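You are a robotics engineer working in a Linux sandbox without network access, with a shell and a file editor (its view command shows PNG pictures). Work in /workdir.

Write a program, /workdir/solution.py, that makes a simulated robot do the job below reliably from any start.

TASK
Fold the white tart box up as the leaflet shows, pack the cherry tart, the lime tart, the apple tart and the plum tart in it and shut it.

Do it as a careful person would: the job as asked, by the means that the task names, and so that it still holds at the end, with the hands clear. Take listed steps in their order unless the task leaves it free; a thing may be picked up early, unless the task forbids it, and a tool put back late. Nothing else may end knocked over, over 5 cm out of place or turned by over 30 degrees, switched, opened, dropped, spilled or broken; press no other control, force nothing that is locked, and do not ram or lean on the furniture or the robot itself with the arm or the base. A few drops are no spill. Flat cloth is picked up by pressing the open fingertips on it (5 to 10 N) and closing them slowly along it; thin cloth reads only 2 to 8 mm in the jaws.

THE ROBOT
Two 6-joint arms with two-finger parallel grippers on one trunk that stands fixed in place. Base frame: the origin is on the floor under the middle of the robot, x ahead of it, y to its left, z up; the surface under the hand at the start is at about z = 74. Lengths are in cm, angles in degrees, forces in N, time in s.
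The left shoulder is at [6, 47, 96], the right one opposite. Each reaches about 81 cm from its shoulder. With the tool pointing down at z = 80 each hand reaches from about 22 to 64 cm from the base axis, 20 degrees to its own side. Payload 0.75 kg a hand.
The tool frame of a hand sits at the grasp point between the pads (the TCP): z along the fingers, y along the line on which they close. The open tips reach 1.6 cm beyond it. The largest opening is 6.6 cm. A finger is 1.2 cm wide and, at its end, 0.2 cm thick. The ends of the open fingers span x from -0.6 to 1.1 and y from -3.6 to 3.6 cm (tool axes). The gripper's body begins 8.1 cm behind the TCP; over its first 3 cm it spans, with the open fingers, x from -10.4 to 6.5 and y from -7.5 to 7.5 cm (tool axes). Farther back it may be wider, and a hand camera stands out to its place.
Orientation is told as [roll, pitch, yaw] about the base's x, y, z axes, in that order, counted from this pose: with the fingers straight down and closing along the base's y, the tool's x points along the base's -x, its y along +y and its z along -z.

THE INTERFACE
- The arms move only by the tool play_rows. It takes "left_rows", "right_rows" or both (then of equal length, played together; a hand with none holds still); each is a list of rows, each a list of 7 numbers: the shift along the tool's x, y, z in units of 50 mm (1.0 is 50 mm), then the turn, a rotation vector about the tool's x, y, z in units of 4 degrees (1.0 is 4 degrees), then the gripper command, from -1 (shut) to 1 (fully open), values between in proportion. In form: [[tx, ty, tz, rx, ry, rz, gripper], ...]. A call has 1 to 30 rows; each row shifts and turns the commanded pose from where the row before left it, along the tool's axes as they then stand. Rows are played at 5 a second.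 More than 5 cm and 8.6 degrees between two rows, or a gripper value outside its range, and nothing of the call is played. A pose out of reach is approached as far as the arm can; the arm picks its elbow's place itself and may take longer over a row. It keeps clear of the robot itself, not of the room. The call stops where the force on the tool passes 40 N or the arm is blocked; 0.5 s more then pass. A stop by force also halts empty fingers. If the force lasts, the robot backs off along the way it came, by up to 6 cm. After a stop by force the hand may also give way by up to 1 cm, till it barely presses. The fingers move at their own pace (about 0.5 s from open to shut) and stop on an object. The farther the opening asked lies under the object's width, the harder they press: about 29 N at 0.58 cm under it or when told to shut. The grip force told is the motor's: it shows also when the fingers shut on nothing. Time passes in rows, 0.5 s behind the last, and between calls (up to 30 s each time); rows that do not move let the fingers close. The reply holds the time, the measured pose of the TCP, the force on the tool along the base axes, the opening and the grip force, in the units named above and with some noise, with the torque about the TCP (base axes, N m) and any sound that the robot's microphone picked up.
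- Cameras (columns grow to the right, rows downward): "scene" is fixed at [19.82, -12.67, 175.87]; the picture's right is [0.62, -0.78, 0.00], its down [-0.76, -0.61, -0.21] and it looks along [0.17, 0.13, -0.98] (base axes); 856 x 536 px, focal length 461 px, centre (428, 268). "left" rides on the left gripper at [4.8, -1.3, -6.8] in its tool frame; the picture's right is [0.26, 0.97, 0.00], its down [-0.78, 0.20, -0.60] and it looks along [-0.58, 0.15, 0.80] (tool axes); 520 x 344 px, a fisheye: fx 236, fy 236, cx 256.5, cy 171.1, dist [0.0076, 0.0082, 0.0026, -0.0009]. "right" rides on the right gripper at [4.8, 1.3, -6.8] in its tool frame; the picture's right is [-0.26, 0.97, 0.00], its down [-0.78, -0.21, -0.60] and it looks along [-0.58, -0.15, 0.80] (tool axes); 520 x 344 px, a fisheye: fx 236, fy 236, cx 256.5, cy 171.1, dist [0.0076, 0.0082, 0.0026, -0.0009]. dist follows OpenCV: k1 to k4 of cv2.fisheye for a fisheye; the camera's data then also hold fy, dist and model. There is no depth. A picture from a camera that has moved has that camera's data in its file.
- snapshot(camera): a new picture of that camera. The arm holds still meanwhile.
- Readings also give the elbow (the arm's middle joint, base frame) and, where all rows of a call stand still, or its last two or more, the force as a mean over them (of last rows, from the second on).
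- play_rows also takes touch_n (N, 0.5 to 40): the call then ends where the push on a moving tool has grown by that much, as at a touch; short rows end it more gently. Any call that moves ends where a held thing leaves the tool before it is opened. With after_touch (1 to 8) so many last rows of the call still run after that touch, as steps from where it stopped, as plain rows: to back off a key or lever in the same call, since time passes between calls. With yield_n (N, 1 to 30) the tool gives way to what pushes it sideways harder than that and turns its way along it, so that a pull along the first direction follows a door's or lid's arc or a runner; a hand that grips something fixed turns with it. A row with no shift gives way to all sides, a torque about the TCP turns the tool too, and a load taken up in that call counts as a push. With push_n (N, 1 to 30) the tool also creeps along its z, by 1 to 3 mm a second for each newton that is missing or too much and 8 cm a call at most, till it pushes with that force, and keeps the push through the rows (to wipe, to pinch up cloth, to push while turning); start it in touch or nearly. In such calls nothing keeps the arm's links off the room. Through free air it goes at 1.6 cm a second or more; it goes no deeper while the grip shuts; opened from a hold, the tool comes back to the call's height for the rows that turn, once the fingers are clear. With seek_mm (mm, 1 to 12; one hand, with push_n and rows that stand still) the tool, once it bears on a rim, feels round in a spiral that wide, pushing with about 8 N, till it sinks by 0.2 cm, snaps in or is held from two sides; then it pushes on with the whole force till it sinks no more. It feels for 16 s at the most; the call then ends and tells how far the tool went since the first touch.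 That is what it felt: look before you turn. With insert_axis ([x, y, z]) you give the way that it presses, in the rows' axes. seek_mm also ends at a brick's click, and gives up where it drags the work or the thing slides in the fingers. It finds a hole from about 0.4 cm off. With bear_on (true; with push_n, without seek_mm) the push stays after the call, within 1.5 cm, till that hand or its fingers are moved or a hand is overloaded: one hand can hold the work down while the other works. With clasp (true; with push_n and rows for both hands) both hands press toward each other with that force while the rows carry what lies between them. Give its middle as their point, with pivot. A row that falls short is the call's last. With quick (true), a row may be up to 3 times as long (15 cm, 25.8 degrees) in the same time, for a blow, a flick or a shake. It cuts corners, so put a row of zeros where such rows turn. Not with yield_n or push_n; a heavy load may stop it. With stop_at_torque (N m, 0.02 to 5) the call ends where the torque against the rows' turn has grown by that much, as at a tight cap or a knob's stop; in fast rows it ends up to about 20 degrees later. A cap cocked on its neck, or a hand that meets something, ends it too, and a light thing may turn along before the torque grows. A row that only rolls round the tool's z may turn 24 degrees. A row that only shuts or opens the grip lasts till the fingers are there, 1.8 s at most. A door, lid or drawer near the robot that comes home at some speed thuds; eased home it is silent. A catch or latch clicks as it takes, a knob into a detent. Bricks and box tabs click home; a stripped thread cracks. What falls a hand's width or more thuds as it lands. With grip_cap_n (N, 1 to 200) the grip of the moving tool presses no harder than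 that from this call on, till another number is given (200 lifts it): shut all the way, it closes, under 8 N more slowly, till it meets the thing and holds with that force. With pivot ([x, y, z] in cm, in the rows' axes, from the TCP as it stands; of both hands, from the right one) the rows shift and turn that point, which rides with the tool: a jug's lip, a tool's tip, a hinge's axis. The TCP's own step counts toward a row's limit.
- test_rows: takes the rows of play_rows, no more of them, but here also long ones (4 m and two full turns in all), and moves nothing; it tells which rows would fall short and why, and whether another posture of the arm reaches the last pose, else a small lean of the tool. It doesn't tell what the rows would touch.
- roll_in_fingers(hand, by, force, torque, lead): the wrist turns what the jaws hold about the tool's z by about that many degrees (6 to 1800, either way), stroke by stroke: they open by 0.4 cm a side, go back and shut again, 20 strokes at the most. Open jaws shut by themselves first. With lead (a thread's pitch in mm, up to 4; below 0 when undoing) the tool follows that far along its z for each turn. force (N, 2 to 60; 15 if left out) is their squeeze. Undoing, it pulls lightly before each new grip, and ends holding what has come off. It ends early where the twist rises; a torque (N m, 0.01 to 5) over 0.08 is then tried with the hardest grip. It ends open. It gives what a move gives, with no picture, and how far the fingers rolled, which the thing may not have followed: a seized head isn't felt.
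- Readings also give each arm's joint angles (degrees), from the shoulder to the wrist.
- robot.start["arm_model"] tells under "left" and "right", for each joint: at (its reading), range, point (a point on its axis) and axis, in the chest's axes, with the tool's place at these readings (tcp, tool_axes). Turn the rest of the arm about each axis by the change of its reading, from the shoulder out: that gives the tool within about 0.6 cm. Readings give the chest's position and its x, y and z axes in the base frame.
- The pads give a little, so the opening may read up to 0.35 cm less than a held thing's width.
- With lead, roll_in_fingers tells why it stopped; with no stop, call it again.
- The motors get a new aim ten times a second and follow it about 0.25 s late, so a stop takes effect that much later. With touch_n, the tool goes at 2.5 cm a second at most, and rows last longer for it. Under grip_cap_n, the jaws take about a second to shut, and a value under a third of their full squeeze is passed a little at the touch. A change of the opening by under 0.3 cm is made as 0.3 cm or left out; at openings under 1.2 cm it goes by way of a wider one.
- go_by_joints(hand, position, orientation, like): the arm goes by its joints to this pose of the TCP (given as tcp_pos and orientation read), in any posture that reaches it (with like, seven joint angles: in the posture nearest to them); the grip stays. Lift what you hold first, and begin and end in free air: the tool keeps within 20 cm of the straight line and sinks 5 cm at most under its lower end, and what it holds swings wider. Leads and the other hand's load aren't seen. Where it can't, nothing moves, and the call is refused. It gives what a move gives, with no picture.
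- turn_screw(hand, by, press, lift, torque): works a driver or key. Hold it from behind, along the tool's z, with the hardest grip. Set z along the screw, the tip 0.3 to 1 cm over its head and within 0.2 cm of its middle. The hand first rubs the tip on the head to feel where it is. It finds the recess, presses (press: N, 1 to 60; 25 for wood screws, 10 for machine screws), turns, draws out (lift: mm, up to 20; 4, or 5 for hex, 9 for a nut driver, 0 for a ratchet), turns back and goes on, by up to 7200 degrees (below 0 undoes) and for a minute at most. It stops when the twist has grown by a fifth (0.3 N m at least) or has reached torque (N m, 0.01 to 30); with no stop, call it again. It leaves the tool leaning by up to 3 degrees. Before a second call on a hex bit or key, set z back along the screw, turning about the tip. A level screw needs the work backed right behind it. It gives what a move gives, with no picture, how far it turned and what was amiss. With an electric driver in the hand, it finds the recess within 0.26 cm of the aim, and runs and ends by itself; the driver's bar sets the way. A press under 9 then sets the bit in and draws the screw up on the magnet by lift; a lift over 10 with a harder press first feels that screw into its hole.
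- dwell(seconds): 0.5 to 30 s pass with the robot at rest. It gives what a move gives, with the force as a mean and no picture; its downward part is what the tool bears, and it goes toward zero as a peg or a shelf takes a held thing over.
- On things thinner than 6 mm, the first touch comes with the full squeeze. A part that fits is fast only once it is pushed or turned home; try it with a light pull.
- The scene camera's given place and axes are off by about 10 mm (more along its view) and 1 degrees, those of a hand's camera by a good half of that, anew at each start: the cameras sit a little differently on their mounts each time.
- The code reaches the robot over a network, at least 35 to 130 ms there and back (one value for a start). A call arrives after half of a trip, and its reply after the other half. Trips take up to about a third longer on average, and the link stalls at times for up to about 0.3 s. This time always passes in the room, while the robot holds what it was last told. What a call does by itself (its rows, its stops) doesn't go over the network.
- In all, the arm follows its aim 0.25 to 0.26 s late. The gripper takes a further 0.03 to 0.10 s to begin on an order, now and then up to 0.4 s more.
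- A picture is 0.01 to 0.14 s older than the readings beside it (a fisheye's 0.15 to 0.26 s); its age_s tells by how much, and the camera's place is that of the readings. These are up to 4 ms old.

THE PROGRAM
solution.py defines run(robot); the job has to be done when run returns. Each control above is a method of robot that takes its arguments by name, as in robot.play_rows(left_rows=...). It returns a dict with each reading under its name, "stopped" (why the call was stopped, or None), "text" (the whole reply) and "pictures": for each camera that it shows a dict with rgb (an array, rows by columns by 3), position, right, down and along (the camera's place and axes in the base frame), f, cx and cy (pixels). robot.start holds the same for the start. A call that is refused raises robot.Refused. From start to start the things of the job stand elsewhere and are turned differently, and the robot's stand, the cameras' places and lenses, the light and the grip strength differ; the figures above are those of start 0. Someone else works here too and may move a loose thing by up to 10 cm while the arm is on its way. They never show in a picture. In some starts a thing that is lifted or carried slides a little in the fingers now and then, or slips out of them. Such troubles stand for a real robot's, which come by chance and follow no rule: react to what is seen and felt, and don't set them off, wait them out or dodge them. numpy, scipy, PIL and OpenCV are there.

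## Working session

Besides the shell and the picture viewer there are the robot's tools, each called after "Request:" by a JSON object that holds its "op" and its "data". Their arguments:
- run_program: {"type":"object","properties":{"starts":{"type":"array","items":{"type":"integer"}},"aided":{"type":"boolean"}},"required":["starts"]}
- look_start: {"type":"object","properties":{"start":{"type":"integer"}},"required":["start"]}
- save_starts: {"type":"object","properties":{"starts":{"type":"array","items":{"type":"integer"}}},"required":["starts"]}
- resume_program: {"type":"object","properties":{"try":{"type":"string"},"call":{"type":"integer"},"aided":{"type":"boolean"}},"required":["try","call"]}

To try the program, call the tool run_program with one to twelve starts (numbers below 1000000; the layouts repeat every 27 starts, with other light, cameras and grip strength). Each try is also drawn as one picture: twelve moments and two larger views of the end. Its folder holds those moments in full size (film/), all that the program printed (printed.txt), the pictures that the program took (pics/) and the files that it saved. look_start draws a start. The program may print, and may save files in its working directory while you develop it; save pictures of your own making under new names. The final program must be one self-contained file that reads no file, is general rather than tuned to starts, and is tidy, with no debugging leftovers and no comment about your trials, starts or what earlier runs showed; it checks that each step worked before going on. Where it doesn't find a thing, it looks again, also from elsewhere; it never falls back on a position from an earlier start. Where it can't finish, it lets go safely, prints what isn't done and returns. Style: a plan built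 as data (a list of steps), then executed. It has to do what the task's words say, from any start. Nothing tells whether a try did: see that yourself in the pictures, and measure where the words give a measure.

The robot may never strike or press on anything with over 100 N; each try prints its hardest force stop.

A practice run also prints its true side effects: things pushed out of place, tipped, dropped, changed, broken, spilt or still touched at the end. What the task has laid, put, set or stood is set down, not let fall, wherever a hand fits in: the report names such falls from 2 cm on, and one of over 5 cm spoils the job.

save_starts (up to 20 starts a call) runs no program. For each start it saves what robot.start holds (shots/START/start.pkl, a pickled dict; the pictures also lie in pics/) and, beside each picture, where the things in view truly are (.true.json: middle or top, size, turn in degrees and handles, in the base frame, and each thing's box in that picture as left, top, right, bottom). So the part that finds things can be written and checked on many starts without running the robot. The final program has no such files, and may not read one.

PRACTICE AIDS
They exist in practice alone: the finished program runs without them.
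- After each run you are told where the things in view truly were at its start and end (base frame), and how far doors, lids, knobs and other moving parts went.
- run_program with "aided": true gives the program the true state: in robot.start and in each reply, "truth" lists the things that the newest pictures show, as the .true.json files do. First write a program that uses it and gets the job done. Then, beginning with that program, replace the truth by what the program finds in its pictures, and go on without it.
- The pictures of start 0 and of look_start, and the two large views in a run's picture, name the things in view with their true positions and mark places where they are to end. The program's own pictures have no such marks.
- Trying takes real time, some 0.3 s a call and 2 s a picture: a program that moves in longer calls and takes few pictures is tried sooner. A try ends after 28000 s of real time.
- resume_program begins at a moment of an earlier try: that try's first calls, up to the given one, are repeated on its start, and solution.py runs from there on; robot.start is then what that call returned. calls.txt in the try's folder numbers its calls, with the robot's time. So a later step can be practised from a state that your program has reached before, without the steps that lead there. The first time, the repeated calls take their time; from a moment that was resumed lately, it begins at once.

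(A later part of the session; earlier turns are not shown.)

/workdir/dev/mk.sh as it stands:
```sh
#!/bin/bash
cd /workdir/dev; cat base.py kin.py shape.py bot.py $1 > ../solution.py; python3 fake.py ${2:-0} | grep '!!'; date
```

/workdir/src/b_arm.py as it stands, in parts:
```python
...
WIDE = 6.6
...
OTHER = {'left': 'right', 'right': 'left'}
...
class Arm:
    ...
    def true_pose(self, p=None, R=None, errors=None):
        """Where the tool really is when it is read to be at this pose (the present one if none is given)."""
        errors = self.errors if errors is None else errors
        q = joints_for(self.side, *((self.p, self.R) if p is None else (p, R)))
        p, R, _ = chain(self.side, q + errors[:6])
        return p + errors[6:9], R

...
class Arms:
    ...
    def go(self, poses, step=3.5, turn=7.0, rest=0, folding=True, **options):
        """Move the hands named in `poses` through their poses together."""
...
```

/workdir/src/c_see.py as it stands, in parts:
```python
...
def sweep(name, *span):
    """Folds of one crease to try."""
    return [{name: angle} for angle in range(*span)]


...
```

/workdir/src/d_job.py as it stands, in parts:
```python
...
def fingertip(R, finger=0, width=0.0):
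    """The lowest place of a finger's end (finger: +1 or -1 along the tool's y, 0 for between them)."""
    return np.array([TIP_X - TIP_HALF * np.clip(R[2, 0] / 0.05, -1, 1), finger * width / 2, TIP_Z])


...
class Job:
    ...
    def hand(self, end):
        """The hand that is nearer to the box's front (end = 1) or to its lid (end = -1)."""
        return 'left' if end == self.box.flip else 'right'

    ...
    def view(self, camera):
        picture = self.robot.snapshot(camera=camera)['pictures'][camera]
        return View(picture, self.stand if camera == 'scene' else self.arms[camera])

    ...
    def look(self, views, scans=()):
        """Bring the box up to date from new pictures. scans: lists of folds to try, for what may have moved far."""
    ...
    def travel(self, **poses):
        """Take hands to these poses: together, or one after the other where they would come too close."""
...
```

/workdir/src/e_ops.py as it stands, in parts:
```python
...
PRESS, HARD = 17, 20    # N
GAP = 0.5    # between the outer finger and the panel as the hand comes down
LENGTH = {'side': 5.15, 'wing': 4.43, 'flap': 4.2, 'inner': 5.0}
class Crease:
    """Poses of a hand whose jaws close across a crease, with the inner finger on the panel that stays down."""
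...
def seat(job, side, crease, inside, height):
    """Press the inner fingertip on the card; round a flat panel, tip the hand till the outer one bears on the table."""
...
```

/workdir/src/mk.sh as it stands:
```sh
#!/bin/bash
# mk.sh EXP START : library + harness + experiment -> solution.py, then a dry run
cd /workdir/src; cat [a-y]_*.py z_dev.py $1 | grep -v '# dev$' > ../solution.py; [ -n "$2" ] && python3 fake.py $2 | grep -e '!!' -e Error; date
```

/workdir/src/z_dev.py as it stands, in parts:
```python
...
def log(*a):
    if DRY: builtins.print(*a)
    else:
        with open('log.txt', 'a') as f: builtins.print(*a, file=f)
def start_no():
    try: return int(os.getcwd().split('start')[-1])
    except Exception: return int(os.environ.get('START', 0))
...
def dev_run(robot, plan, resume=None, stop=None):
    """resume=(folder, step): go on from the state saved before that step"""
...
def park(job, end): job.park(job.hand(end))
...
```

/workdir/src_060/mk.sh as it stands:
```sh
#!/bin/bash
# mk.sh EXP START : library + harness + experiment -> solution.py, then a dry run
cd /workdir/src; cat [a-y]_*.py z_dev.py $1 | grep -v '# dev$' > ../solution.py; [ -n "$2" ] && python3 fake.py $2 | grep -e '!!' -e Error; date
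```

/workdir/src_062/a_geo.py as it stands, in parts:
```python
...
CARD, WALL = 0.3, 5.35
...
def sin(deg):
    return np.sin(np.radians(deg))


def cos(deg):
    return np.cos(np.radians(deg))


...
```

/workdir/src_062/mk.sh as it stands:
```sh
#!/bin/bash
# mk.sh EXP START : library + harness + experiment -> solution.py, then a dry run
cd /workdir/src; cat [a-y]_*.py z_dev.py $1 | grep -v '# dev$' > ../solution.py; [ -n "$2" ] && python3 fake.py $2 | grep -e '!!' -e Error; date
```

Request:
{"op": "run_program", "data": {"starts": [2,17,8,14,3,20,22,25], "aided": true}}

```text
start 2: the program ran to its end; ended at 297 s after 210 calls; force stops 0; side effects: none; picture: runs/064_start2/film.png
truly, at the start (base frame, cm): white tart box middle [48.3, 7.0, 74.1], turned 149.0 degrees; cherry tart middle [48.7, 32.5, 74.9], turned 16.0 degrees; white tart box inside top [48.2, 6.9, 74.3], turned 149.0 degrees; lime tart middle [35.6, -31.1, 74.9], turned 121.0 degrees; apple tart middle [61.1, 36.8, 74.9], turned 121.0 degrees; plum tart middle [62.8, -27.5, 74.9], turned -142.0 degrees; white tart box right side middle [39.1, 12.5, 74.1], turned to -0.0 degrees (shut 90.0, open 0.0); white tart box right front ear middle [44.6, 21.7, 74.1], turned to -0.0 degrees (shut 90.0, open 0.0); white tart box right back ear middle [33.6, 3.3, 74.1], turned to 0.0 degrees (shut 90.0, open 0.0); white tart box front wall middle [53.8, 16.2, 74.1], turned to -0.0 degrees (shut 90.0, open 0.0); white tart box wall top middle [55.3, 18.7, 74.1], turned to -0.0 degrees (shut 90.0, open 0.0); white tart box right lid wing middle [29.1, -6.3, 74.1], turned to 0.0 degrees (shut 90.0, open 0.0); white tart box inner wall middle [56.7, 21.1, 74.1], turned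 to -0.0 degrees (shut 90.0, open 0.0); white tart box lid middle [37.6, -11.0, 74.1], turned to 0.0 degrees (shut 90.0, open 0.0); white tart box back wall middle [42.8, -2.2, 74.1], turned to -0.0 degrees (shut 90.0, open 0.0); white tart box lid flap middle [32.6, -19.3, 74.1], turned to 0.0 degrees (shut 90.0, open 0.0)
truly, at the end (base frame, cm): white tart box middle [45.9, 2.1, 74.2], turned 178.0 degrees; cherry tart middle [48.7, 32.5, 74.9], turned 16.0 degrees; white tart box inside top [45.9, 2.0, 74.3], turned 178.0 degrees; lime tart middle [56.3, -33.0, 74.9], turned 107.0 degrees; apple tart middle [61.1, 36.8, 74.9], turned 121.0 degrees; plum tart middle [62.8, -27.5, 74.9], turned -142.0 degrees; white tart box lid middle [45.3, -18.8, 74.1], turned to 0.0 degrees (shut 90.0, open 0.0); white tart box right lid wing middle [35.9, -18.8, 75.0], turned to 26.8 degrees (shut 90.0, open 0.0); white tart box lid flap middle [45.1, -28.3, 75.1], turned to 28.1 degrees (shut 90.0, open 0.0); white tart box back wall middle [45.6, -8.6, 74.2], turned to -0.0 degrees (shut 90.0, open 0.0); white tart box left lid wing middle [54.7, -19.4, 75.2], turned to 33.1 degrees (shut 90.0, open 0.0); white tart box right back ear middle [35.0, -8.2, 74.8], turned to -0.0 degrees (shut 90.0, open 0.0); white tart box left back ear middle [56.3, -8.9, 74.7], turned to 0.1 degrees (shut 90.0, open 0.0); white tart box right side middle [35.3, 2.4, 74.8], turned to 15.8 degrees (shut 90.0, open 0.0); white tart box left side middle [56.6, 1.8, 74.7], turned to 11.8 degrees (shut 90.0, open 0.0); white tart box right front ear middle [35.7, 13.2, 74.8], turned to 0.1 degrees (shut 90.0, open 0.0)
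truly, parts that move: white tart box right side turns from 90 (shut) to 0 (open) degrees: -0 at the start, -0 to 42.5 on the way, 15.8 at the end; white tart box right front ear turns from 90 (shut) to 0 (open) degrees: -0 at the start, -0 to 0.1 on the way, 0.1 at the end; white tart box right back ear turns from 90 (shut) to 0 (open) degrees: 0 at the start, 0 to 0 on the way, -0 at the end; white tart box front wall turns from 90 (shut) to 0 (open) degrees: -0 at the start, -0.5 to 0.1 on the way, -0 at the end; white tart box wall top turns from 90 (shut) to 0 (open) degrees: -0 at the start, -0 to 7.6 on the way, 1.1 at the end; white tart box right lid wing turns from 90 (shut) to 0 (open) degrees: 0 at the start, 0 to 60.5 on the way, 26.8 at the end; white tart box inner wall turns from 90 (shut) to 0 (open) degrees: -0 at the start, -0 to 45 on the way, 18 at the end; white tart box lid turns from 90 (shut) to 0 (open) degrees: 0 at the start, 0 to 0.1 on the way, 0 at the end

start 17: the program ran to its end; ended at 278 s after 207 calls; force stops 0; side effects: none; picture: runs/064_start17/film.png
truly, at the start (base frame, cm): white tart box middle [44.5, 0.0, 74.1], turned 155.0 degrees; cherry tart middle [48.8, 28.7, 74.9], turned -80.0 degrees; white tart box inside top [44.4, -0.1, 74.3], turned 155.0 degrees; lime tart middle [54.1, -28.2, 74.9], turned -105.0 degrees; apple tart middle [65.3, 17.1, 74.9], turned 54.0 degrees; plum tart middle [65.5, -23.4, 74.9], turned -49.0 degrees; white tart box right lid wing middle [26.9, -15.3, 74.1], turned to 0.0 degrees (shut 90.0, open 0.0); white tart box lid middle [35.8, -19.0, 74.1], turned to -0.0 degrees (shut 90.0, open 0.0); white tart box back wall middle [40.0, -9.7, 74.1],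 turned to -0.0 degrees (shut 90.0, open 0.0); white tart box right back ear middle [30.3, -5.3, 74.1], turned to 0.0 degrees (shut 90.0, open 0.0); white tart box lid flap middle [31.8, -27.9, 74.1], turned to 0.0 degrees (shut 90.0, open 0.0); white tart box right side middle [34.7, 4.5, 74.1], turned to -0.0 degrees (shut 90.0, open 0.0); white tart box left lid wing middle [44.5, -23.3, 74.1], turned to 0.0 degrees (shut 90.0, open 0.0); white tart box right front ear middle [39.2, 14.2, 74.1], turned to -0.0 degrees (shut 90.0, open 0.0); white tart box left back ear middle [49.8, -14.1, 74.1], turned to 0.0 degrees (shut 90.0, open 0.0); white tart box front wall middle [48.9, 9.8, 74.1], turned to -0.0 degrees (shut 90.0, open 0.0)
truly, at the end (base frame, cm): white tart box middle [45.8, 2.0, 74.2], turned 179.0 degrees; cherry tart middle [48.8, 28.7, 74.9], turned -80.0 degrees; white tart box inside top [45.8, 1.9, 74.3], turned 179.0 degrees; lime tart middle [58.4, -30.1, 74.9], turned -103.0 degrees; apple tart middle [65.3, 17.1, 74.9], turned 54.0 degrees; plum tart middle [65.5, -23.4, 74.9], turned -49.0 degrees; white tart box lid middle [45.4, -18.9, 74.1], turned to 0.0 degrees (shut 90.0, open 0.0); white tart box right lid wing middle [35.9, -19.0, 75.1], turned to 27.7 degrees (shut 90.0, open 0.0); white tart box lid flap middle [45.2, -28.4, 75.1], turned to 27.4 degrees (shut 90.0, open 0.0); white tart box back wall middle [45.6, -8.7, 74.2], turned to -0.0 degrees (shut 90.0, open 0.0); white tart box left lid wing middle [54.8, -19.4, 75.1], turned to 29.4 degrees (shut 90.0, open 0.0); white tart box right back ear middle [35.0, -8.4, 74.8], turned to -0.0 degrees (shut 90.0, open 0.0); white tart box left back ear middle [56.2, -8.8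, 74.7], turned to -0.0 degrees (shut 90.0, open 0.0); white tart box right side middle [35.2, 2.3, 74.8], turned to 13.7 degrees (shut 90.0, open 0.0); white tart box left side middle [56.5, 1.8, 74.7], turned to 12.6 degrees (shut 90.0, open 0.0); hand wheel middle [40.3, 44.8, 75.7], turned -90.0 degrees
truly, parts that move: white tart box right lid wing turns from 90 (shut) to 0 (open) degrees: 0 at the start, 0 to 61.7 on the way, 27.7 at the end; white tart box lid turns from 90 (shut) to 0 (open) degrees: -0 at the start, -0 to 0.4 on the way, 0 at the end; white tart box back wall turns from 90 (shut) to 0 (open) degrees: -0 at the start, -0.4 to -0 on the way, -0 at the end; white tart box right back ear turns from 90 (shut) to 0 (open) degrees: 0 at the start, 0 to 0 on the way, -0 at the end; white tart box lid flap turns from 90 (shut) to 0 (open) degrees: 0 at the start, 0 to 62.3 on the way, 27.4 at the end; white tart box right side turns from 90 (shut) to 0 (open) degrees: -0 at the start, -0 to 39 on the way, 13.7 at the end; white tart box left lid wing turns from 90 (shut) to 0 (open) degrees: 0 at the start, 0 to 60.1 on the way, 29.4 at the end; white tart box right front ear turns from 90 (shut) to 0 (open) degrees: -0 at the start, -0 to 0.1 on the way, 0.1 at the end

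start 8: the program ran to its end; ended at 405 s after 317 calls; force stops 0; side effects: none; picture: runs/064_start8/film.png
truly, at the start (base frame, cm): white tart box middle [51.2, 0.2, 74.1], turned 175.0 degrees; cherry tart middle [36.0, 28.2, 74.9], turned 167.0 degrees; white tart box inside top [51.2, 0.1, 74.3], turned 175.0 degrees; lime tart middle [65.6, -33.4, 74.9], turned 61.0 degrees; apple tart middle [47.0, 25.3, 74.9], turned -4.0 degrees; plum tart middle [38.6, -37.9, 74.9], turned 130.0 degrees; white tart box right front ear middle [41.5, 11.9, 74.1], turned to -0.0 degrees (shut 90.0, open 0.0); white tart box right side middle [40.6, 1.1, 74.1], turned to -0.0 degrees (shut 90.0, open 0.0); white tart box wall top middle [52.4, 13.8, 74.1], turned to -0.0 degrees (shut 90.0, open 0.0); white tart box front wall middle [52.2, 10.9, 74.1], turned to -0.0 degrees (shut 90.0, open 0.0); white tart box inner wall middle [52.7, 16.6, 74.1], turned to -0.0 degrees (shut 90.0, open 0.0); white tart box right back ear middle [39.7, -9.5, 74.1], turned to 0.0 degrees (shut 90.0, open 0.0); white tart box right lid wing middle [39.8, -20.1, 74.1], turned to 0.0 degrees (shut 90.0, open 0.0); drain bung middle [46.8, 37.0, 77.1], turned -90.0 degrees; white tart box back wall middle [50.3, -10.5, 74.1], turned to -0.0 degrees (shut 90.0, open 0.0); white tart box lid middle [49.4, -20.6, 74.1], turned to 0.0 degrees (shut 90.0, open 0.0)
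truly, at the end (base frame, cm): white tart box middle [41.3, 1.9, 74.2], turned 179.0 degrees; cherry tart middle [36.0, 28.2, 74.9], turned 167.0 degrees; white tart box inside top [41.3, 1.7, 74.3], turned 179.0 degrees; lime tart middle [65.6, -33.4, 74.9], turned 61.0 degrees; apple tart middle [48.6, 28.4, 74.9], turned -4.0 degrees; plum tart middle [38.6, -37.9, 74.9], turned 130.0 degrees; white tart box lid middle [41.0, -19.1, 74.1], turned to 0.0 degrees (shut 90.0, open 0.0); white tart box right lid wing middle [31.6, -19.3, 75.0], turned to 27.0 degrees (shut 90.0, open 0.0); white tart box lid flap middle [40.9, -28.6, 75.1], turned to 26.9 degrees (shut 90.0, open 0.0); white tart box back wall middle [41.1, -8.9, 74.2], turned to -0.0 degrees (shut 90.0, open 0.0); white tart box left lid wing middle [50.5, -19.5, 74.9], turned to 23.4 degrees (shut 90.0, open 0.0); white tart box right back ear middle [30.6, -8.7, 75.1], turned to -0.0 degrees (shut 90.0, open 0.0); white tart box left back ear middle [51.8, -8.9, 74.7], turned to 0.0 degrees (shut 90.0, open 0.0); hand wheel middle [35.3, 39.8, 75.7], turned -90.0 degrees; white tart box right side middle [30.7, 2.0, 75.1], turned to 21.9 degrees (shut 90.0, open 0.0); white tart box left side middle [51.9, 1.7, 74.7], turned to 12.7 degrees (shut 90.0, open 0.0)
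truly, parts that move: white tart box right front ear turns from 90 (shut) to 0 (open) degrees: -0 at the start, -0 to 0.1 on the way, 0 at the end; white tart box right side turns from 90 (shut) to 0 (open) degrees: -0 at the start, -0 to 51.9 on the way, 21.9 at the end; white tart box wall top turns from 90 (shut) to 0 (open) degrees: -0 at the start, -0 to 8.3 on the way, 0.8 at the end; white tart box front wall turns from 90 (shut) to 0 (open) degrees: -0 at the start, -0.2 to 0.5 on the way, 0 at the end; white tart box inner wall turns from 90 (shut) to 0 (open) degrees: -0 at the start, -0 to 43.6 on the way, 17.2 at the end; white tart box right back ear turns from 90 (shut) to 0 (open) degrees: 0 at the start, 0 to 0 on the way, -0 at the end; white tart box right lid wing turns from 90 (shut) to 0 (open) degrees: 0 at the start, 0 to 61 on the way, 27 at the end; white tart box back wall turns from 90 (shut) to 0 (open) degrees: -0 at the start, -0.3 to -0 on the way, -0 at the end

start 14: the program ran to its end; ended at 273 s after 214 calls; force stops 0; side effects: none; picture: runs/064_start14/film.png
truly, at the start (base frame, cm): white tart box middle [47.7, 9.1, 74.1], turned -176.0 degrees; cherry tart middle [39.0, 33.4, 74.9], turned -161.0 degrees; white tart box inside top [47.7, 8.9, 74.3], turned -176.0 degrees; lime tart middle [47.6, -30.4, 74.9], turned 126.0 degrees; apple tart middle [66.6, 24.1, 74.9], turned 91.0 degrees; plum tart middle [57.6, -34.2, 74.9], turned 1.0 degrees; white tart box right lid wing middle [39.4, -12.7, 74.1], turned to 0.0 degrees (shut 90.0, open 0.0); white tart box right back ear middle [37.7, -2.2, 74.1], turned to 0.0 degrees (shut 90.0, open 0.0); white tart box right front ear middle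 [36.3, 19.2, 74.1], turned to -0.0 degrees (shut 90.0, open 0.0); white tart box lid middle [49.0, -11.8, 74.1], turned to 0.0 degrees (shut 90.0, open 0.0); white tart box wall top middle [46.8, 22.7, 74.1], turned to -0.0 degrees (shut 90.0, open 0.0); white tart box back wall middle [48.3, -1.6, 74.1], turned to -0.0 degrees (shut 90.0, open 0.0); white tart box inner wall middle [46.6, 25.5, 74.1], turned to -0.0 degrees (shut 90.0, open 0.0); white tart box lid flap middle [49.6, -21.5, 74.1], turned to 0.0 degrees (shut 90.0, open 0.0); white tart box front wall middle [47.0, 19.8, 74.1], turned to -0.0 degrees (shut 90.0, open 0.0); white tart box right side middle [37.0, 8.4, 74.1], turned to -0.0 degrees (shut 90.0, open 0.0)
truly, at the end (base frame, cm): white tart box middle [45.3, 2.4, 74.2], turned 179.0 degrees; cherry tart middle [39.0, 33.4, 74.9], turned -161.0 degrees; white tart box inside top [45.3, 2.2, 74.3], turned 179.0 degrees; lime tart middle [48.4, -36.6, 74.9], turned 126.0 degrees; apple tart middle [66.6, 24.1, 74.9], turned 91.0 degrees; plum tart middle [57.6, -34.2, 74.9], turned 1.0 degrees; white tart box lid middle [45.1, -18.6, 74.1], turned to 0.0 degrees (shut 90.0, open 0.0); white tart box right lid wing middle [35.7, -18.8, 75.1], turned to 28.3 degrees (shut 90.0, open 0.0); white tart box lid flap middle [45.0, -28.1, 75.1], turned to 27.6 degrees (shut 90.0, open 0.0); white tart box back wall middle [45.2, -8.4, 74.2], turned to -0.0 degrees (shut 90.0, open 0.0); white tart box left lid wing middle [54.5, -19.0, 75.1], turned to 27.3 degrees (shut 90.0, open 0.0); white tart box right back ear middle [34.6, -8.2, 74.7], turned to -0.1 degrees (shut 90.0, open 0.0); white tart box left back ear middle [55.7, -8.4, 75.1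], turned to 0.0 degrees (shut 90.0, open 0.0); white tart box right side middle [34.7, 2.5, 74.7], turned to 13.2 degrees (shut 90.0, open 0.0); white tart box left side middle [55.8, 2.3, 75.1], turned to 22.4 degrees (shut 90.0, open 0.0); hand wheel middle [40.3, 44.8, 75.7], turned -90.0 degrees
truly, parts that move: white tart box right lid wing turns from 90 (shut) to 0 (open) degrees: 0 at the start, 0 to 62.2 on the way, 28.3 at the end; white tart box right back ear turns from 90 (shut) to 0 (open) degrees: 0 at the start, -0.1 to 0 on the way, -0.1 at the end; white tart box right front ear turns from 90 (shut) to 0 (open) degrees: -0 at the start, -0 to -0 on the way, -0 at the end; white tart box lid turns from 90 (shut) to 0 (open) degrees: 0 at the start, 0 to 0.2 on the way, 0 at the end; white tart box wall top turns from 90 (shut) to 0 (open) degrees: -0 at the start, -0 to 10.5 on the way, 0.7 at the end; white tart box back wall turns from 90 (shut) to 0 (open) degrees: -0 at the start, -0.3 to 0.1 on the way, -0 at the end; white tart box inner wall turns from 90 (shut) to 0 (open) degrees: -0 at the start, -0 to 37.5 on the way, 13.4 at the end; white tart box lid flap turns from 90 (shut) to 0 (open) degrees: 0 at the start, 0 to 56.2 on the way, 27.6 at the end

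start 3: the program ran to its end; ended at 259 s after 198 calls; force stops 1, the hardest at 40 N; side effects: none; picture: runs/064_start3/film.png
truly, at the start (base frame, cm): white tart box middle [41.6, 5.5, 74.1], turned 166.0 degrees; cherry tart middle [39.0, 33.4, 74.9], turned 62.0 degrees; white tart box inside top [41.5, 5.3, 74.3], turned 166.0 degrees; lime tart middle [47.4, -30.0, 74.9], turned 151.0 degrees; apple tart middle [65.1, 19.4, 74.9], turned 47.0 degrees; plum tart middle [56.6, -31.3, 74.9], turned 171.0 degrees; white tart box right front ear middle [33.8, 18.5, 74.1], turned to -0.0 degrees (shut 90.0, open 0.0); white tart box wall top middle [44.8, 18.7, 74.1], turned to -0.0 degrees (shut 90.0, open 0.0); white tart box front wall middle [44.1, 15.9, 74.1], turned to -0.0 degrees (shut 90.0, open 0.0); white tart box inner wall middle [45.5, 21.5, 74.1], turned to -0.0 degrees (shut 90.0, open 0.0); white tart box lid middle [36.5, -14.8, 74.1], turned to 0.0 degrees (shut 90.0, open 0.0); white tart box right side middle [31.2, 8.1, 74.1], turned to -0.0 degrees (shut 90.0, open 0.0); white tart box right lid wing middle [27.1, -12.8, 74.1], turned to 0.0 degrees (shut 90.0, open 0.0); white tart box back wall middle [39.0, -4.9, 74.1], turned to -0.0 degrees (shut 90.0, open 0.0); white tart box right back ear middle [28.6, -2.3, 74.1], turned to 0.0 degrees (shut 90.0, open 0.0); white tart box lid flap middle [34.2, -24.3, 74.1], turned to 0.0 degrees (shut 90.0, open 0.0)
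truly, at the end (base frame, cm): white tart box middle [40.6, 2.1, 74.2], turned 177.0 degrees; cherry tart middle [39.0, 33.4, 74.9], turned 62.0 degrees; white tart box inside top [40.6, 2.0, 74.3], turned 177.0 degrees; lime tart middle [48.4, -36.3, 74.9], turned 151.0 degrees; apple tart middle [65.1, 19.4, 74.9], turned 47.0 degrees; plum tart middle [56.6, -31.3, 74.9], turned 171.0 degrees; white tart box lid middle [39.5, -18.7, 74.1], turned to 0.0 degrees (shut 90.0, open 0.0); white tart box right lid wing middle [30.1, -18.6, 75.0], turned to 26.5 degrees (shut 90.0, open 0.0); white tart box lid flap middle [39.0, -28.2, 75.2], turned to 28.5 degrees (shut 90.0, open 0.0); white tart box back wall middle [40.1, -8.6, 74.2], turned to -0.0 degrees (shut 90.0, open 0.0); white tart box left lid wing middle [49.1, -19.6, 74.8], turned to 17.8 degrees (shut 90.0, open 0.0); white tart box right back ear middle [29.6, -8.0, 75.1], turned to -0.0 degrees (shut 90.0, open 0.0); white tart box left back ear middle [50.6, -9.1, 75.0], turned to 0.1 degrees (shut 90.0, open 0.0); white tart box right side middle [30.1, 2.7, 75.1], turned to 21.7 degrees (shut 90.0, open 0.0); hand wheel middle [30.3, 44.8, 75.7], turned -90.0 degrees; drain bung middle [41.8, 42.0, 77.1], turned -90.0 degrees
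truly, parts that move: white tart box right front ear turns from 90 (shut) to 0 (open) degrees: -0 at the start, -0 to -0 on the way, 0 at the end; white tart box wall top turns from 90 (shut) to 0 (open) degrees: -0 at the start, -0 to 6.4 on the way, 0.9 at the end; white tart box front wall turns from 90 (shut) to 0 (open) degrees: -0 at the start, -0.2 to 1 on the way, -0 at the end; white tart box inner wall turns from 90 (shut) to 0 (open) degrees: -0 at the start, -0 to 44.5 on the way, 17.7 at the end; white tart box lid turns from 90 (shut) to 0 (open) degrees: 0 at the start, 0 to 0.2 on the way, 0 at the end; white tart box right side turns from 90 (shut) to 0 (open) degrees: -0 at the start, -0 to 50.8 on the way, 21.7 at the end; white tart box right lid wing turns from 90 (shut) to 0 (open) degrees: 0 at the start, 0 to 59.8 on the way, 26.5 at the end; white tart box back wall turns from 90 (shut) to 0 (open) degrees: -0 at the start, -0.3 to -0 on the way, -0 at the end

start 20: the program ran to its end; ended at 301 s after 223 calls; force stops 0; side effects: none; picture: runs/064_start20/film.png
truly, at the start (base frame, cm): white tart box middle [49.4, 2.0, 74.1], turned -169.0 degrees; cherry tart middle [42.7, 28.0, 74.9], turned 85.0 degrees; white tart box inside top [49.4, 1.8, 74.3], turned -169.0 degrees; lime tart middle [42.7, -32.8, 74.9], turned -76.0 degrees; apple tart middle [53.8, 28.4, 74.9], turned 61.0 degrees; plum tart middle [63.2, -37.6, 74.9], turned -53.0 degrees; white tart box right front ear middle [36.9, 10.6, 74.1], turned to -0.0 degrees (shut 90.0, open 0.0); white tart box right side middle [38.8, 0.0, 74.1], turned to 0.0 degrees (shut 90.0, open 0.0); white tart box front wall middle [47.4, 12.5, 74.1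], turned to -0.0 degrees (shut 90.0, open 0.0); white tart box wall top middle [46.9, 15.4, 74.1], turned to -0.0 degrees (shut 90.0, open 0.0); white tart box inner wall middle [46.4, 18.2, 74.1], turned to -0.0 degrees (shut 90.0, open 0.0); white tart box right back ear middle [40.8, -10.5, 74.1], turned to 0.0 degrees (shut 90.0, open 0.0); white tart box right lid wing middle [43.8, -20.7, 74.1], turned to 0.0 degrees (shut 90.0, open 0.0); white tart box back wall middle [51.3, -8.6, 74.1], turned to -0.0 degrees (shut 90.0, open 0.0); white tart box left front ear middle [57.9, 14.5, 74.1], turned to -0.0 degrees (shut 90.0, open 0.0); white tart box lid middle [53.2, -18.6, 74.1], turned to 0.0 degrees (shut 90.0, open 0.0)
truly, at the end (base frame, cm): white tart box middle [45.4, 1.8, 74.2], turned 178.0 degrees; cherry tart middle [42.7, 28.0, 74.9], turned 85.0 degrees; white tart box inside top [45.4, 1.6, 74.3], turned 178.0 degrees; lime tart middle [42.7, -37.1, 74.9], turned -77.0 degrees; apple tart middle [53.8, 28.4, 74.9], turned 61.0 degrees; plum tart middle [63.2, -37.6, 74.9], turned -53.0 degrees; white tart box lid middle [44.7, -19.1, 74.1], turned to 0.0 degrees (shut 90.0, open 0.0); white tart box right lid wing middle [35.2, -19.1, 75.0], turned to 24.4 degrees (shut 90.0, open 0.0); white tart box lid flap middle [44.4, -28.6, 75.2], turned to 28.5 degrees (shut 90.0, open 0.0); white tart box back wall middle [45.1, -8.9, 74.2], turned to -0.0 degrees (shut 90.0, open 0.0); white tart box left lid wing middle [54.1, -19.7, 75.1], turned to 27.6 degrees (shut 90.0, open 0.0); white tart box right back ear middle [34.5, -8.5, 74.9], turned to -0.0 degrees (shut 90.0, open 0.0); white tart box left back ear middle [55.6, -9.2, 75.0],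 turned to 0.2 degrees (shut 90.0, open 0.0); white tart box right side middle [34.8, 2.2, 74.9], turned to 16.5 degrees (shut 90.0, open 0.0); white tart box left side middle [56.0, 1.5, 75.0], turned to 20.2 degrees (shut 90.0, open 0.0); white tart box right front ear middle [35.2, 12.9, 74.9], turned to 0.0 degrees (shut 90.0, open 0.0)
truly, parts that move: white tart box right front ear turns from 90 (shut) to 0 (open) degrees: -0 at the start, -0 to -0 on the way, 0 at the end; white tart box right side turns from 90 (shut) to 0 (open) degrees: 0 at the start, 0 to 44.1 on the way, 16.5 at the end; white tart box front wall turns from 90 (shut) to 0 (open) degrees: -0 at the start, -0.3 to 0.6 on the way, 0 at the end; white tart box wall top turns from 90 (shut) to 0 (open) degrees: -0 at the start, -0 to 8.3 on the way, 0.9 at the end; white tart box inner wall turns from 90 (shut) to 0 (open) degrees: -0 at the start, -0 to 44.3 on the way, 16.7 at the end; white tart box right back ear turns from 90 (shut) to 0 (open) degrees: 0 at the start, 0 to 0 on the way, -0 at the end; white tart box right lid wing turns from 90 (shut) to 0 (open) degrees: 0 at the start, 0 to 56.1 on the way, 24.4 at the end; white tart box back wall turns from 90 (shut) to 0 (open) degrees: -0 at the start, -0.1 to 0.1 on the way, -0 at the end

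start 22: the program ran to its end; ended at 329 s after 254 calls; force stops 0; side effects: none; picture: runs/064_start22/film.png
truly, at the start (base frame, cm): white tart box middle [46.3, 5.7, 74.1], turned 170.0 degrees; cherry tart middle [41.0, 32.1, 74.9], turned 102.0 degrees; white tart box inside top [46.3, 5.5, 74.3], turned 170.0 degrees; lime tart middle [35.1, -39.2, 74.9], turned 178.0 degrees; apple tart middle [66.5, 24.3, 74.9], turned 15.0 degrees; plum tart middle [37.0, -30.1, 74.9], turned 27.0 degrees; white tart box lid flap middle [41.1, -24.5, 74.1], turned to 0.0 degrees (shut 90.0, open 0.0); white tart box right lid wing middle [33.2, -13.6, 74.1], turned to 0.0 degrees (shut 90.0, open 0.0); white tart box lid middle [42.7, -14.9, 74.1], turned to 0.0 degrees (shut 90.0, open 0.0); white tart box right front ear middle [37.6, 18.1, 74.1], turned to -0.0 degrees (shut 90.0, open 0.0); white tart box left lid wing middle [52.2, -16.9, 74.1], turned to 0.0 degrees (shut 90.0, open 0.0); white tart box wall top middle [48.7, 19.1, 74.1], turned to -0.0 degrees (shut 90.0, open 0.0); white tart box front wall middle [48.2, 16.2, 74.1], turned to -0.0 degrees (shut 90.0, open 0.0); white tart box back wall middle [44.5, -4.9, 74.1], turned to -0.0 degrees (shut 90.0, open 0.0); white tart box inner wall middle [49.2, 21.9, 74.1], turned to -0.0 degrees (shut 90.0, open 0.0); white tart box right back ear middle [34.0, -3.0, 74.1], turned to 0.0 degrees (shut 90.0, open 0.0)
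truly, at the end (base frame, cm): white tart box middle [45.3, 2.3, 74.2], turned 179.0 degrees; cherry tart middle [41.0, 32.1, 74.9], turned 102.0 degrees; white tart box inside top [45.3, 2.1, 74.3], turned 179.0 degrees; lime tart middle [35.1, -39.2, 74.9], turned 178.0 degrees; apple tart middle [66.5, 24.3, 74.9], turned 15.0 degrees; plum tart middle [44.4, -37.1, 74.9], turned 27.0 degrees; white tart box lid middle [45.1, -18.6, 74.1], turned to 0.0 degrees (shut 90.0, open 0.0); white tart box right lid wing middle [35.7, -18.9, 75.1], turned to 28.7 degrees (shut 90.0, open 0.0); white tart box lid flap middle [45.0, -28.2, 75.1], turned to 25.8 degrees (shut 90.0, open 0.0); white tart box back wall middle [45.2, -8.4, 74.2], turned to -0.0 degrees (shut 90.0, open 0.0); white tart box left lid wing middle [54.5, -19.1, 75.1], turned to 28.4 degrees (shut 90.0, open 0.0); white tart box right back ear middle [34.6, -8.3, 74.7], turned to -0.1 degrees (shut 90.0, open 0.0); white tart box left back ear middle [55.7, -8.5, 75.1], turned to 0.3 degrees (shut 90.0, open 0.0); white tart box right side middle [34.7, 2.4, 74.7], turned to 13.5 degrees (shut 90.0, open 0.0); white tart box left side middle [55.9, 2.2, 75.0], turned to 20.3 degrees (shut 90.0, open 0.0); hand wheel middle [40.3, 44.8, 75.7], turned -90.0 degrees
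truly, parts that move: white tart box lid flap turns from 90 (shut) to 0 (open) degrees: 0 at the start, 0 to 56.6 on the way, 25.8 at the end; white tart box right lid wing turns from 90 (shut) to 0 (open) degrees: 0 at the start, 0 to 64 on the way, 28.7 at the end; white tart box lid turns from 90 (shut) to 0 (open) degrees: 0 at the start, 0 to 0.4 on the way, 0 at the end; white tart box right front ear turns from 90 (shut) to 0 (open) degrees: -0 at the start, -0 to -0 on the way, -0 at the end; white tart box left lid wing turns from 90 (shut) to 0 (open) degrees: 0 at the start, 0 to 60.5 on the way, 28.4 at the end; white tart box wall top turns from 90 (shut) to 0 (open) degrees: -0 at the start, -0 to 7.4 on the way, 0.9 at the end; white tart box front wall turns from 90 (shut) to 0 (open) degrees: -0 at the start, -0.2 to 0.2 on the way, 0 at the end; white tart box back wall turns from 90 (shut) to 0 (open) degrees: -0 at the start, -0.5 to 0.1 on the way, -0 at the end

start 25: the program ran to its end; ended at 351 s after 266 calls; force stops 0; side effects: none; picture: runs/064_start25/film.png
truly, at the start (base frame, cm): white tart box middle [42.2, -8.0, 74.1], turned -148.0 degrees; cherry tart middle [36.2, 24.1, 74.9], turned 113.0 degrees; white tart box inside top [42.3, -8.1, 74.3], turned -148.0 degrees; lime tart middle [34.6, -35.3, 74.9], turned -97.0 degrees; apple tart middle [57.0, 22.7, 74.9], turned -1.0 degrees; plum tart middle [51.3, -39.9, 74.9], turned 74.0 degrees; white tart box right back ear middle [38.8, -22.7, 74.1], turned to 0.0 degrees (shut 90.0, open 0.0); white tart box right side middle [33.1, -13.7, 74.1], turned to -0.0 degrees (shut 90.0, open 0.0); white tart box back wall middle [47.9, -17.0,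 74.1], turned to -0.0 degrees (shut 90.0, open 0.0); white tart box right lid wing middle [45.3, -31.1, 74.1], turned to 0.0 degrees (shut 90.0, open 0.0); white tart box inner wall middle [33.4, 6.0, 74.1], turned to -0.0 degrees (shut 90.0, open 0.0); white tart box wall top middle [34.9, 3.6, 74.1], turned to -0.0 degrees (shut 90.0, open 0.0); white tart box front wall middle [36.5, 1.1, 74.1], turned to -0.0 degrees (shut 90.0, open 0.0); white tart box lid middle [53.3, -25.7, 74.1], turned to 0.0 degrees (shut 90.0, open 0.0); white tart box right front ear middle [27.4, -4.5, 74.1], turned to -0.0 degrees (shut 90.0, open 0.0); white tart box left front ear middle [45.5, 6.8, 74.1], turned to -0.0 degrees (shut 90.0, open 0.0)
truly, at the end (base frame, cm): white tart box middle [40.8, 1.8, 74.2], turned 178.0 degrees; cherry tart middle [34.1, 29.8, 74.9], turned 104.0 degrees; white tart box inside top [40.8, 1.7, 74.3], turned 178.0 degrees; lime tart middle [36.0, -37.7, 74.9], turned -111.0 degrees; apple tart middle [57.0, 22.7, 74.9], turned -1.0 degrees; plum tart middle [64.0, -38.5, 74.9], turned 119.0 degrees; white tart box lid middle [39.9, -19.1, 74.1], turned to 0.0 degrees (shut 90.0, open 0.0); white tart box right lid wing middle [30.5, -19.0, 75.0], turned to 26.6 degrees (shut 90.0, open 0.0); white tart box lid flap middle [39.5, -28.5, 75.2], turned to 31.3 degrees (shut 90.0, open 0.0); white tart box left lid wing middle [49.2, -19.8, 75.3], turned to 35.5 degrees (shut 90.0, open 0.0); white tart box back wall middle [40.3, -8.9, 74.1], turned to 0.0 degrees (shut 90.0, open 0.0); white tart box right back ear middle [29.8, -8.4, 75.1], turned to 0.1 degrees (shut 90.0, open 0.0); white tart box left back ear middle [50.8, -9.3, 75.2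], turned to 0.2 degrees (shut 90.0, open 0.0); white tart box right side middle [30.2, 2.3, 75.1], turned to 21.1 degrees (shut 90.0, open 0.0); hand wheel middle [35.3, 44.8, 75.7], turned -90.0 degrees; white tart box left side middle [51.3, 1.4, 75.2], turned to 24.2 degrees (shut 90.0, open 0.0)
truly, parts that move: white tart box right back ear turns from 90 (shut) to 0 (open) degrees: 0 at the start, 0 to 0.1 on the way, 0.1 at the end; white tart box right side turns from 90 (shut) to 0 (open) degrees: -0 at the start, -0 to 51.5 on the way, 21.1 at the end; white tart box back wall turns from 90 (shut) to 0 (open) degrees: -0 at the start, -0.1 to -0 on the way, 0 at the end; white tart box right lid wing turns from 90 (shut) to 0 (open) degrees: 0 at the start, 0 to 59.9 on the way, 26.6 at the end; white tart box inner wall turns from 90 (shut) to 0 (open) degrees: -0 at the start, -0 to 44.4 on the way, 16.8 at the end; white tart box wall top turns from 90 (shut) to 0 (open) degrees: -0 at the start, -0 to 8.4 on the way, 1 at the end; white tart box front wall turns from 90 (shut) to 0 (open) degrees: -0 at the start, -0.2 to 0.3 on the way, -0 at the end; white tart box lid turns from 90 (shut) to 0 (open) degrees: 0 at the start, 0 to 0.1 on the way, 0 at the end
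```

```bash
cd /workdir/src; python3 t38.py 064; grep -h -e FAILED -e RETRY -e '!!' ../runs/064*/log.txt | cut -c1-150 | head -20; for d in ../runs/064*; do echo $d $(grep LEVEL $d/log.txt | awk '{printf "(%s %s)", $2,$3}'); done
```

```text
064_start2 side-:16 inner:19 side+:11 flap:26 wing+:4 wing+:32 wing-:27
064_start3 side-:22 inner:20 side+:3 side+:19 flap:28 wing+:17 wing-:27
064_start8 side-:22 inner:20 side+:1 side+:0 side+:1 side+:1 side+:0 side+:2 side+:12 flap:27 wing+:0 wing+:7 wing+:23 wing-:27
064_start14 side-:13 inner:14 side+:8 flap:28 wing+:10 wing-:29
064_start17 side-:14 inner:14 side+:12 flap:26 wing+:4 wing+:29 wing-:28
064_start20 side-:16 inner:19 side+:2 side+:20 flap:27 wing+:1 wing+:26 wing-:26
064_start22 side-:13 inner:21 side+:0 side+:20 flap:26 wing+:0 wing+:0 wing+:2 wing+:28 wing-:29
064_start25 side-:21 inner:19 side+:0 side+:4 side+:24 flap:30 wing+:10 wing-:28
   !! ['stopped in row 13 (left hand): the held thing left the tool; the commanded pose is now the measured one']
   RETRY the cherry tart is not under the hand
   !! ['stopped in row 13 (left hand): the force on the tool passed its limit at 40 N (the readings are from after the stop); the commanded pose is no
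   RETRY stopped in row 13 (left hand): the force on the tool passed its limit at 40 N (the readings are from after the stop); the commanded pose is n
../runs/064_start14 (-3.1 0.9)(-3.1 0.5)(-3.1 0.89)(-1.2 -0.17)(-2.5 0.37)(-2.8 0.3)(-1.2 -0.05)(-2.8 0.87)
../runs/064_start17 (-2.8 0.3)(-2.5 0.98)(-2.8 0.55)(-3.1 0.93)(-3.1 0.95)(-2.8 0.45)(-2.5 0.85)
../runs/064_start2 (-3.4 0.72)(-3.4 1.14)(-2.8 0.78)(-3.4 1.02)(-2.5 0.61)(-2.2 0.48)(-2.8 0.48)
../runs/064_start20 (-4.0 -0.08)(-2.5 0.49)(-2.8 0.86)(-2.5 0.85)(-3.1 0.39)(-1.9 0.72)(-1.9 0.48)(-4.0 0.01)
../runs/064_start22 (-3.1 1.05)(-2.8 0.4)(-2.8 0.31)(-2.8 0.87)(-3.4 0.98)(-2.5 0.77)(-2.5 0.71)(-2.5 0.63)(-2.8 0.78)(-2.5 0.64)
../runs/064_start25 (-3.1 0.41)(-2.8 0.35)(-3.4 0.89)(-2.8 0.33)(-2.8 0.74)(-2.8 0.48)(-2.2 0.57)(-1.2 -0.04)(-3.4 0.98)
../runs/064_start3 (-3.1 0.42)(-2.8 0.91)(-3.1 0.33)(-2.8 0.62)(-2.8 0.61)(-2.5 0.85)(-2.8 0.72)
../runs/064_start8 (-2.8 0.66)(-2.8 1.06)(-3.1 0.78)(-3.7 0.54)(-3.1 0.55)(-3.4 0.7)(-3.1 0.68)(-2.5 0.84)(-2.2 0.36)(-2.8 0.33)(-1.9 0.49)(-2.2 0.37)(-2.2 0.77)(-2.8 0.77)
```

```bash
cd /workdir/src; cat > x12.py <<'E'
def probe(job, name, end, station, finger, lean=0):
    side, length = job.hand(end), LENGTH[name.strip('+-')]
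    arm = job.arms[side]
    job.park(OTHER[side])
    for press, inward, cap, turn in TRIALS:
        crease, views = Crease(job.box, name, station, finger), []
        for pose in (crease.pose(inside, 10.5, 0, WIDE) for inside in (-2, 9)):
            job.travel(**{side: pose}); views.append(job.view(side))
        job.look(views, [sweep(name, 0, 30, 3)])
        crease = Crease(job.box, name, station, finger, lean)
        inside = WIDE - GAP - length
        def state(tag):
            p, R = arm.true_pose()
            a, b = (p + R @ fingertip(crease.level, f * finger, arm.opening) - crease.origin for f in (1, -1))
            log('   P', tag, 'in', np.array([a @ crease.out, a[2]]).round(2).tolist(), 'out', np.array([b @ crease.out, b[2]]).round(2).tolist(),
                'tilt', round(np.degrees(np.arcsin((b - a)[2] / arm.opening)), 1), 'F', round(arm.force @ crease.out), round(arm.force[2]), 'T', round(100 * arm.torque @ crease.axis), 'w', arm.opening, job.robot.last[side + '_finger_force'])
        level = seat(job, side, crease, inside, 0); state(f'SEAT {press, inward, cap, turn} {level:.1f} ({job.box.x:.2f} {job.box.yaw:.1f} {job.box.fold[name]:.0f})')
        width = lambda t: inside * cos(t) + np.sqrt(length ** 2 - (inside * sin(t)) ** 2)
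        under = min(1.1, inside - 0.3)
        way = [crease.pose(inside, CARD, level, width(0), PRESS, command=width(0) - under, share=0.12, rows=5)]
        job.arms.go({side: way}, rest=1, grip_cap_n=cap); state('   closed')
        for t in (9.7, 15):
            job.arms.go({side: [crease.pose(inside, CARD, t, width(t), press, inward, command=width(t) - under)]}, turn=turn); state(f'   tilt {t} {width(t):.2f}')
            job.view(side)
        job.arms.go({side: [crease.pose(inside, CARD, 15, WIDE, 5, rows=3), crease.pose(inside, 3, 10, WIDE), crease.pose(inside + 0.8, 3, 0, WIDE),
                            crease.pose(inside + 0.8, CARD, 0, WIDE, rows=3), crease.pose(inside + 0.8, CARD, -1, WIDE, 8, share=0.5, rows=3), crease.pose(inside + 0.8, 2, 0, WIDE), crease.pose(inside, 8, 0, WIDE)]})
TRIALS = [(17, 2, 12, 7), (17, 6, 12, 7), (23, 2, 12, 7), (17, 2, 8, 7), (17, 2, 12, 2), (17, 2, 18, 7)] * 2
S = start_no()
STEP = {2: 16, 17: 16, 8: 5}.get(S, 16)
PLAN = [(park, 1)] * STEP + [(probe, 'wing+', -1, -21, 1) if STEP == 16 else (probe, 'side+', 1, 6.3, -1)]
def run(robot): dev_run(robot, PLAN, resume=(f'062_start{S}', STEP))
E
./mk.sh x12.py
```

```text
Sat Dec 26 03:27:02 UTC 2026
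```

Request:
{"op": "resume_program", "data": {"try": "062_start2", "call": 416, "aided": true}}

```text
start 2: the program ran to its end; ended at 931 s after 214 calls; force stops 0; side effects: none; picture: runs/065_start2/film.png
truly, at the start (base frame, cm): white tart box middle [48.3, 7.0, 74.1], turned 149.0 degrees; cherry tart middle [48.7, 32.5, 74.9], turned 16.0 degrees; white tart box inside top [48.2, 6.9, 74.3], turned 149.0 degrees; lime tart middle [35.6, -31.1, 74.9], turned 121.0 degrees; apple tart middle [61.1, 36.8, 74.9], turned 121.0 degrees; plum tart middle [62.8, -27.5, 74.9], turned -142.0 degrees; white tart box right side middle [39.1, 12.5, 74.1], turned to -0.0 degrees (shut 90.0, open 0.0); white tart box right front ear middle [44.6, 21.7, 74.1], turned to -0.0 degrees (shut 90.0, open 0.0); white tart box right back ear middle [33.6, 3.3, 74.1], turned to 0.0 degrees (shut 90.0, open 0.0); white tart box front wall middle [53.8, 16.2, 74.1], turned to -0.0 degrees (shut 90.0, open 0.0); white tart box wall top middle [55.3, 18.7, 74.1], turned to -0.0 degrees (shut 90.0, open 0.0); white tart box right lid wing middle [29.1, -6.3, 74.1], turned to 0.0 degrees (shut 90.0, open 0.0); white tart box inner wall middle [56.7, 21.1, 74.1], turned to -0.0 degrees (shut 90.0, open 0.0); white tart box lid middle [37.6, -11.0, 74.1], turned to 0.0 degrees (shut 90.0, open 0.0); white tart box back wall middle [42.8, -2.2, 74.1], turned to -0.0 degrees (shut 90.0, open 0.0); white tart box lid flap middle [32.6, -19.3, 74.1], turned to 0.0 degrees (shut 90.0, open 0.0)
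truly, at the end (base frame, cm): white tart box middle [40.0, 3.2, 74.1], turned 164.0 degrees; cherry tart middle [37.3, 6.7, 75.2], turned -73.0 degrees; white tart box inside top [39.9, 3.0, 74.3], turned 164.0 degrees; lime tart middle [35.6, 0.5, 75.2], turned -179.0 degrees; apple tart middle [44.0, 4.8, 75.2], turned 30.0 degrees; plum tart middle [42.0, -0.8, 75.2], turned -84.0 degrees; white tart box left lid wing middle [43.2, -19.9, 74.6], turned to 14.6 degrees (shut 90.0, open 0.0); white tart box lid middle [34.1, -16.9, 74.1], turned to -0.0 degrees (shut 90.0, open 0.0); white tart box left back ear middle [42.9, -5.7, 76.8], turned to 92.1 degrees (shut 90.0, open 0.0); white tart box lid flap middle [31.5, -25.5, 75.8], turned to 51.5 degrees (shut 90.0, open 0.0); white tart box back wall middle [36.9, -7.1, 74.1], turned to 0.0 degrees (shut 90.0, open 0.0); white tart box right back ear middle [32.7, -2.6, 76.8], turned to 93.5 degrees (shut 90.0, open 0.0); white tart box left side middle [47.9, 0.9, 76.7], turned to 88.6 degrees (shut 90.0, open 0.0); white tart box right lid wing middle [24.7, -14.5, 74.2], turned to 0.7 degrees (shut 90.0, open 0.0); white tart box right side middle [32.1, 5.5, 76.7], turned to 88.6 degrees (shut 90.0, open 0.0); basket handle middle [60.0, -41.8, 80.6], turned 0.0 degrees
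truly, parts that move: white tart box right side turns from 90 (shut) to 0 (open) degrees: -0 at the start, -0 to 88.6 on the way, 88.6 at the end; white tart box right front ear turns from 90 (shut) to 0 (open) degrees: -0 at the start, -0 to 89.9 on the way, 89.9 at the end; white tart box right back ear turns from 90 (shut) to 0 (open) degrees: 0 at the start, 0 to 93.8 on the way, 93.5 at the end; white tart box front wall turns from 90 (shut) to 0 (open) degrees: -0 at the start, -0 to -0 on the way, -0 at the end; white tart box wall top turns from 90 (shut) to 0 (open) degrees: -0 at the start, -0 to 78.7 on the way, 78.4 at the end; white tart box right lid wing turns from 90 (shut) to 0 (open) degrees: 0 at the start, 0 to 0.8 on the way, 0.7 at the end; white tart box inner wall turns from 90 (shut) to 0 (open) degrees: -0 at the start, -0 to -0 on the way, -0 at the end; white tart box lid turns from 90 (shut) to 0 (open) degrees: 0 at the start, 0 to 0.1 on the way, -0 at the end
```

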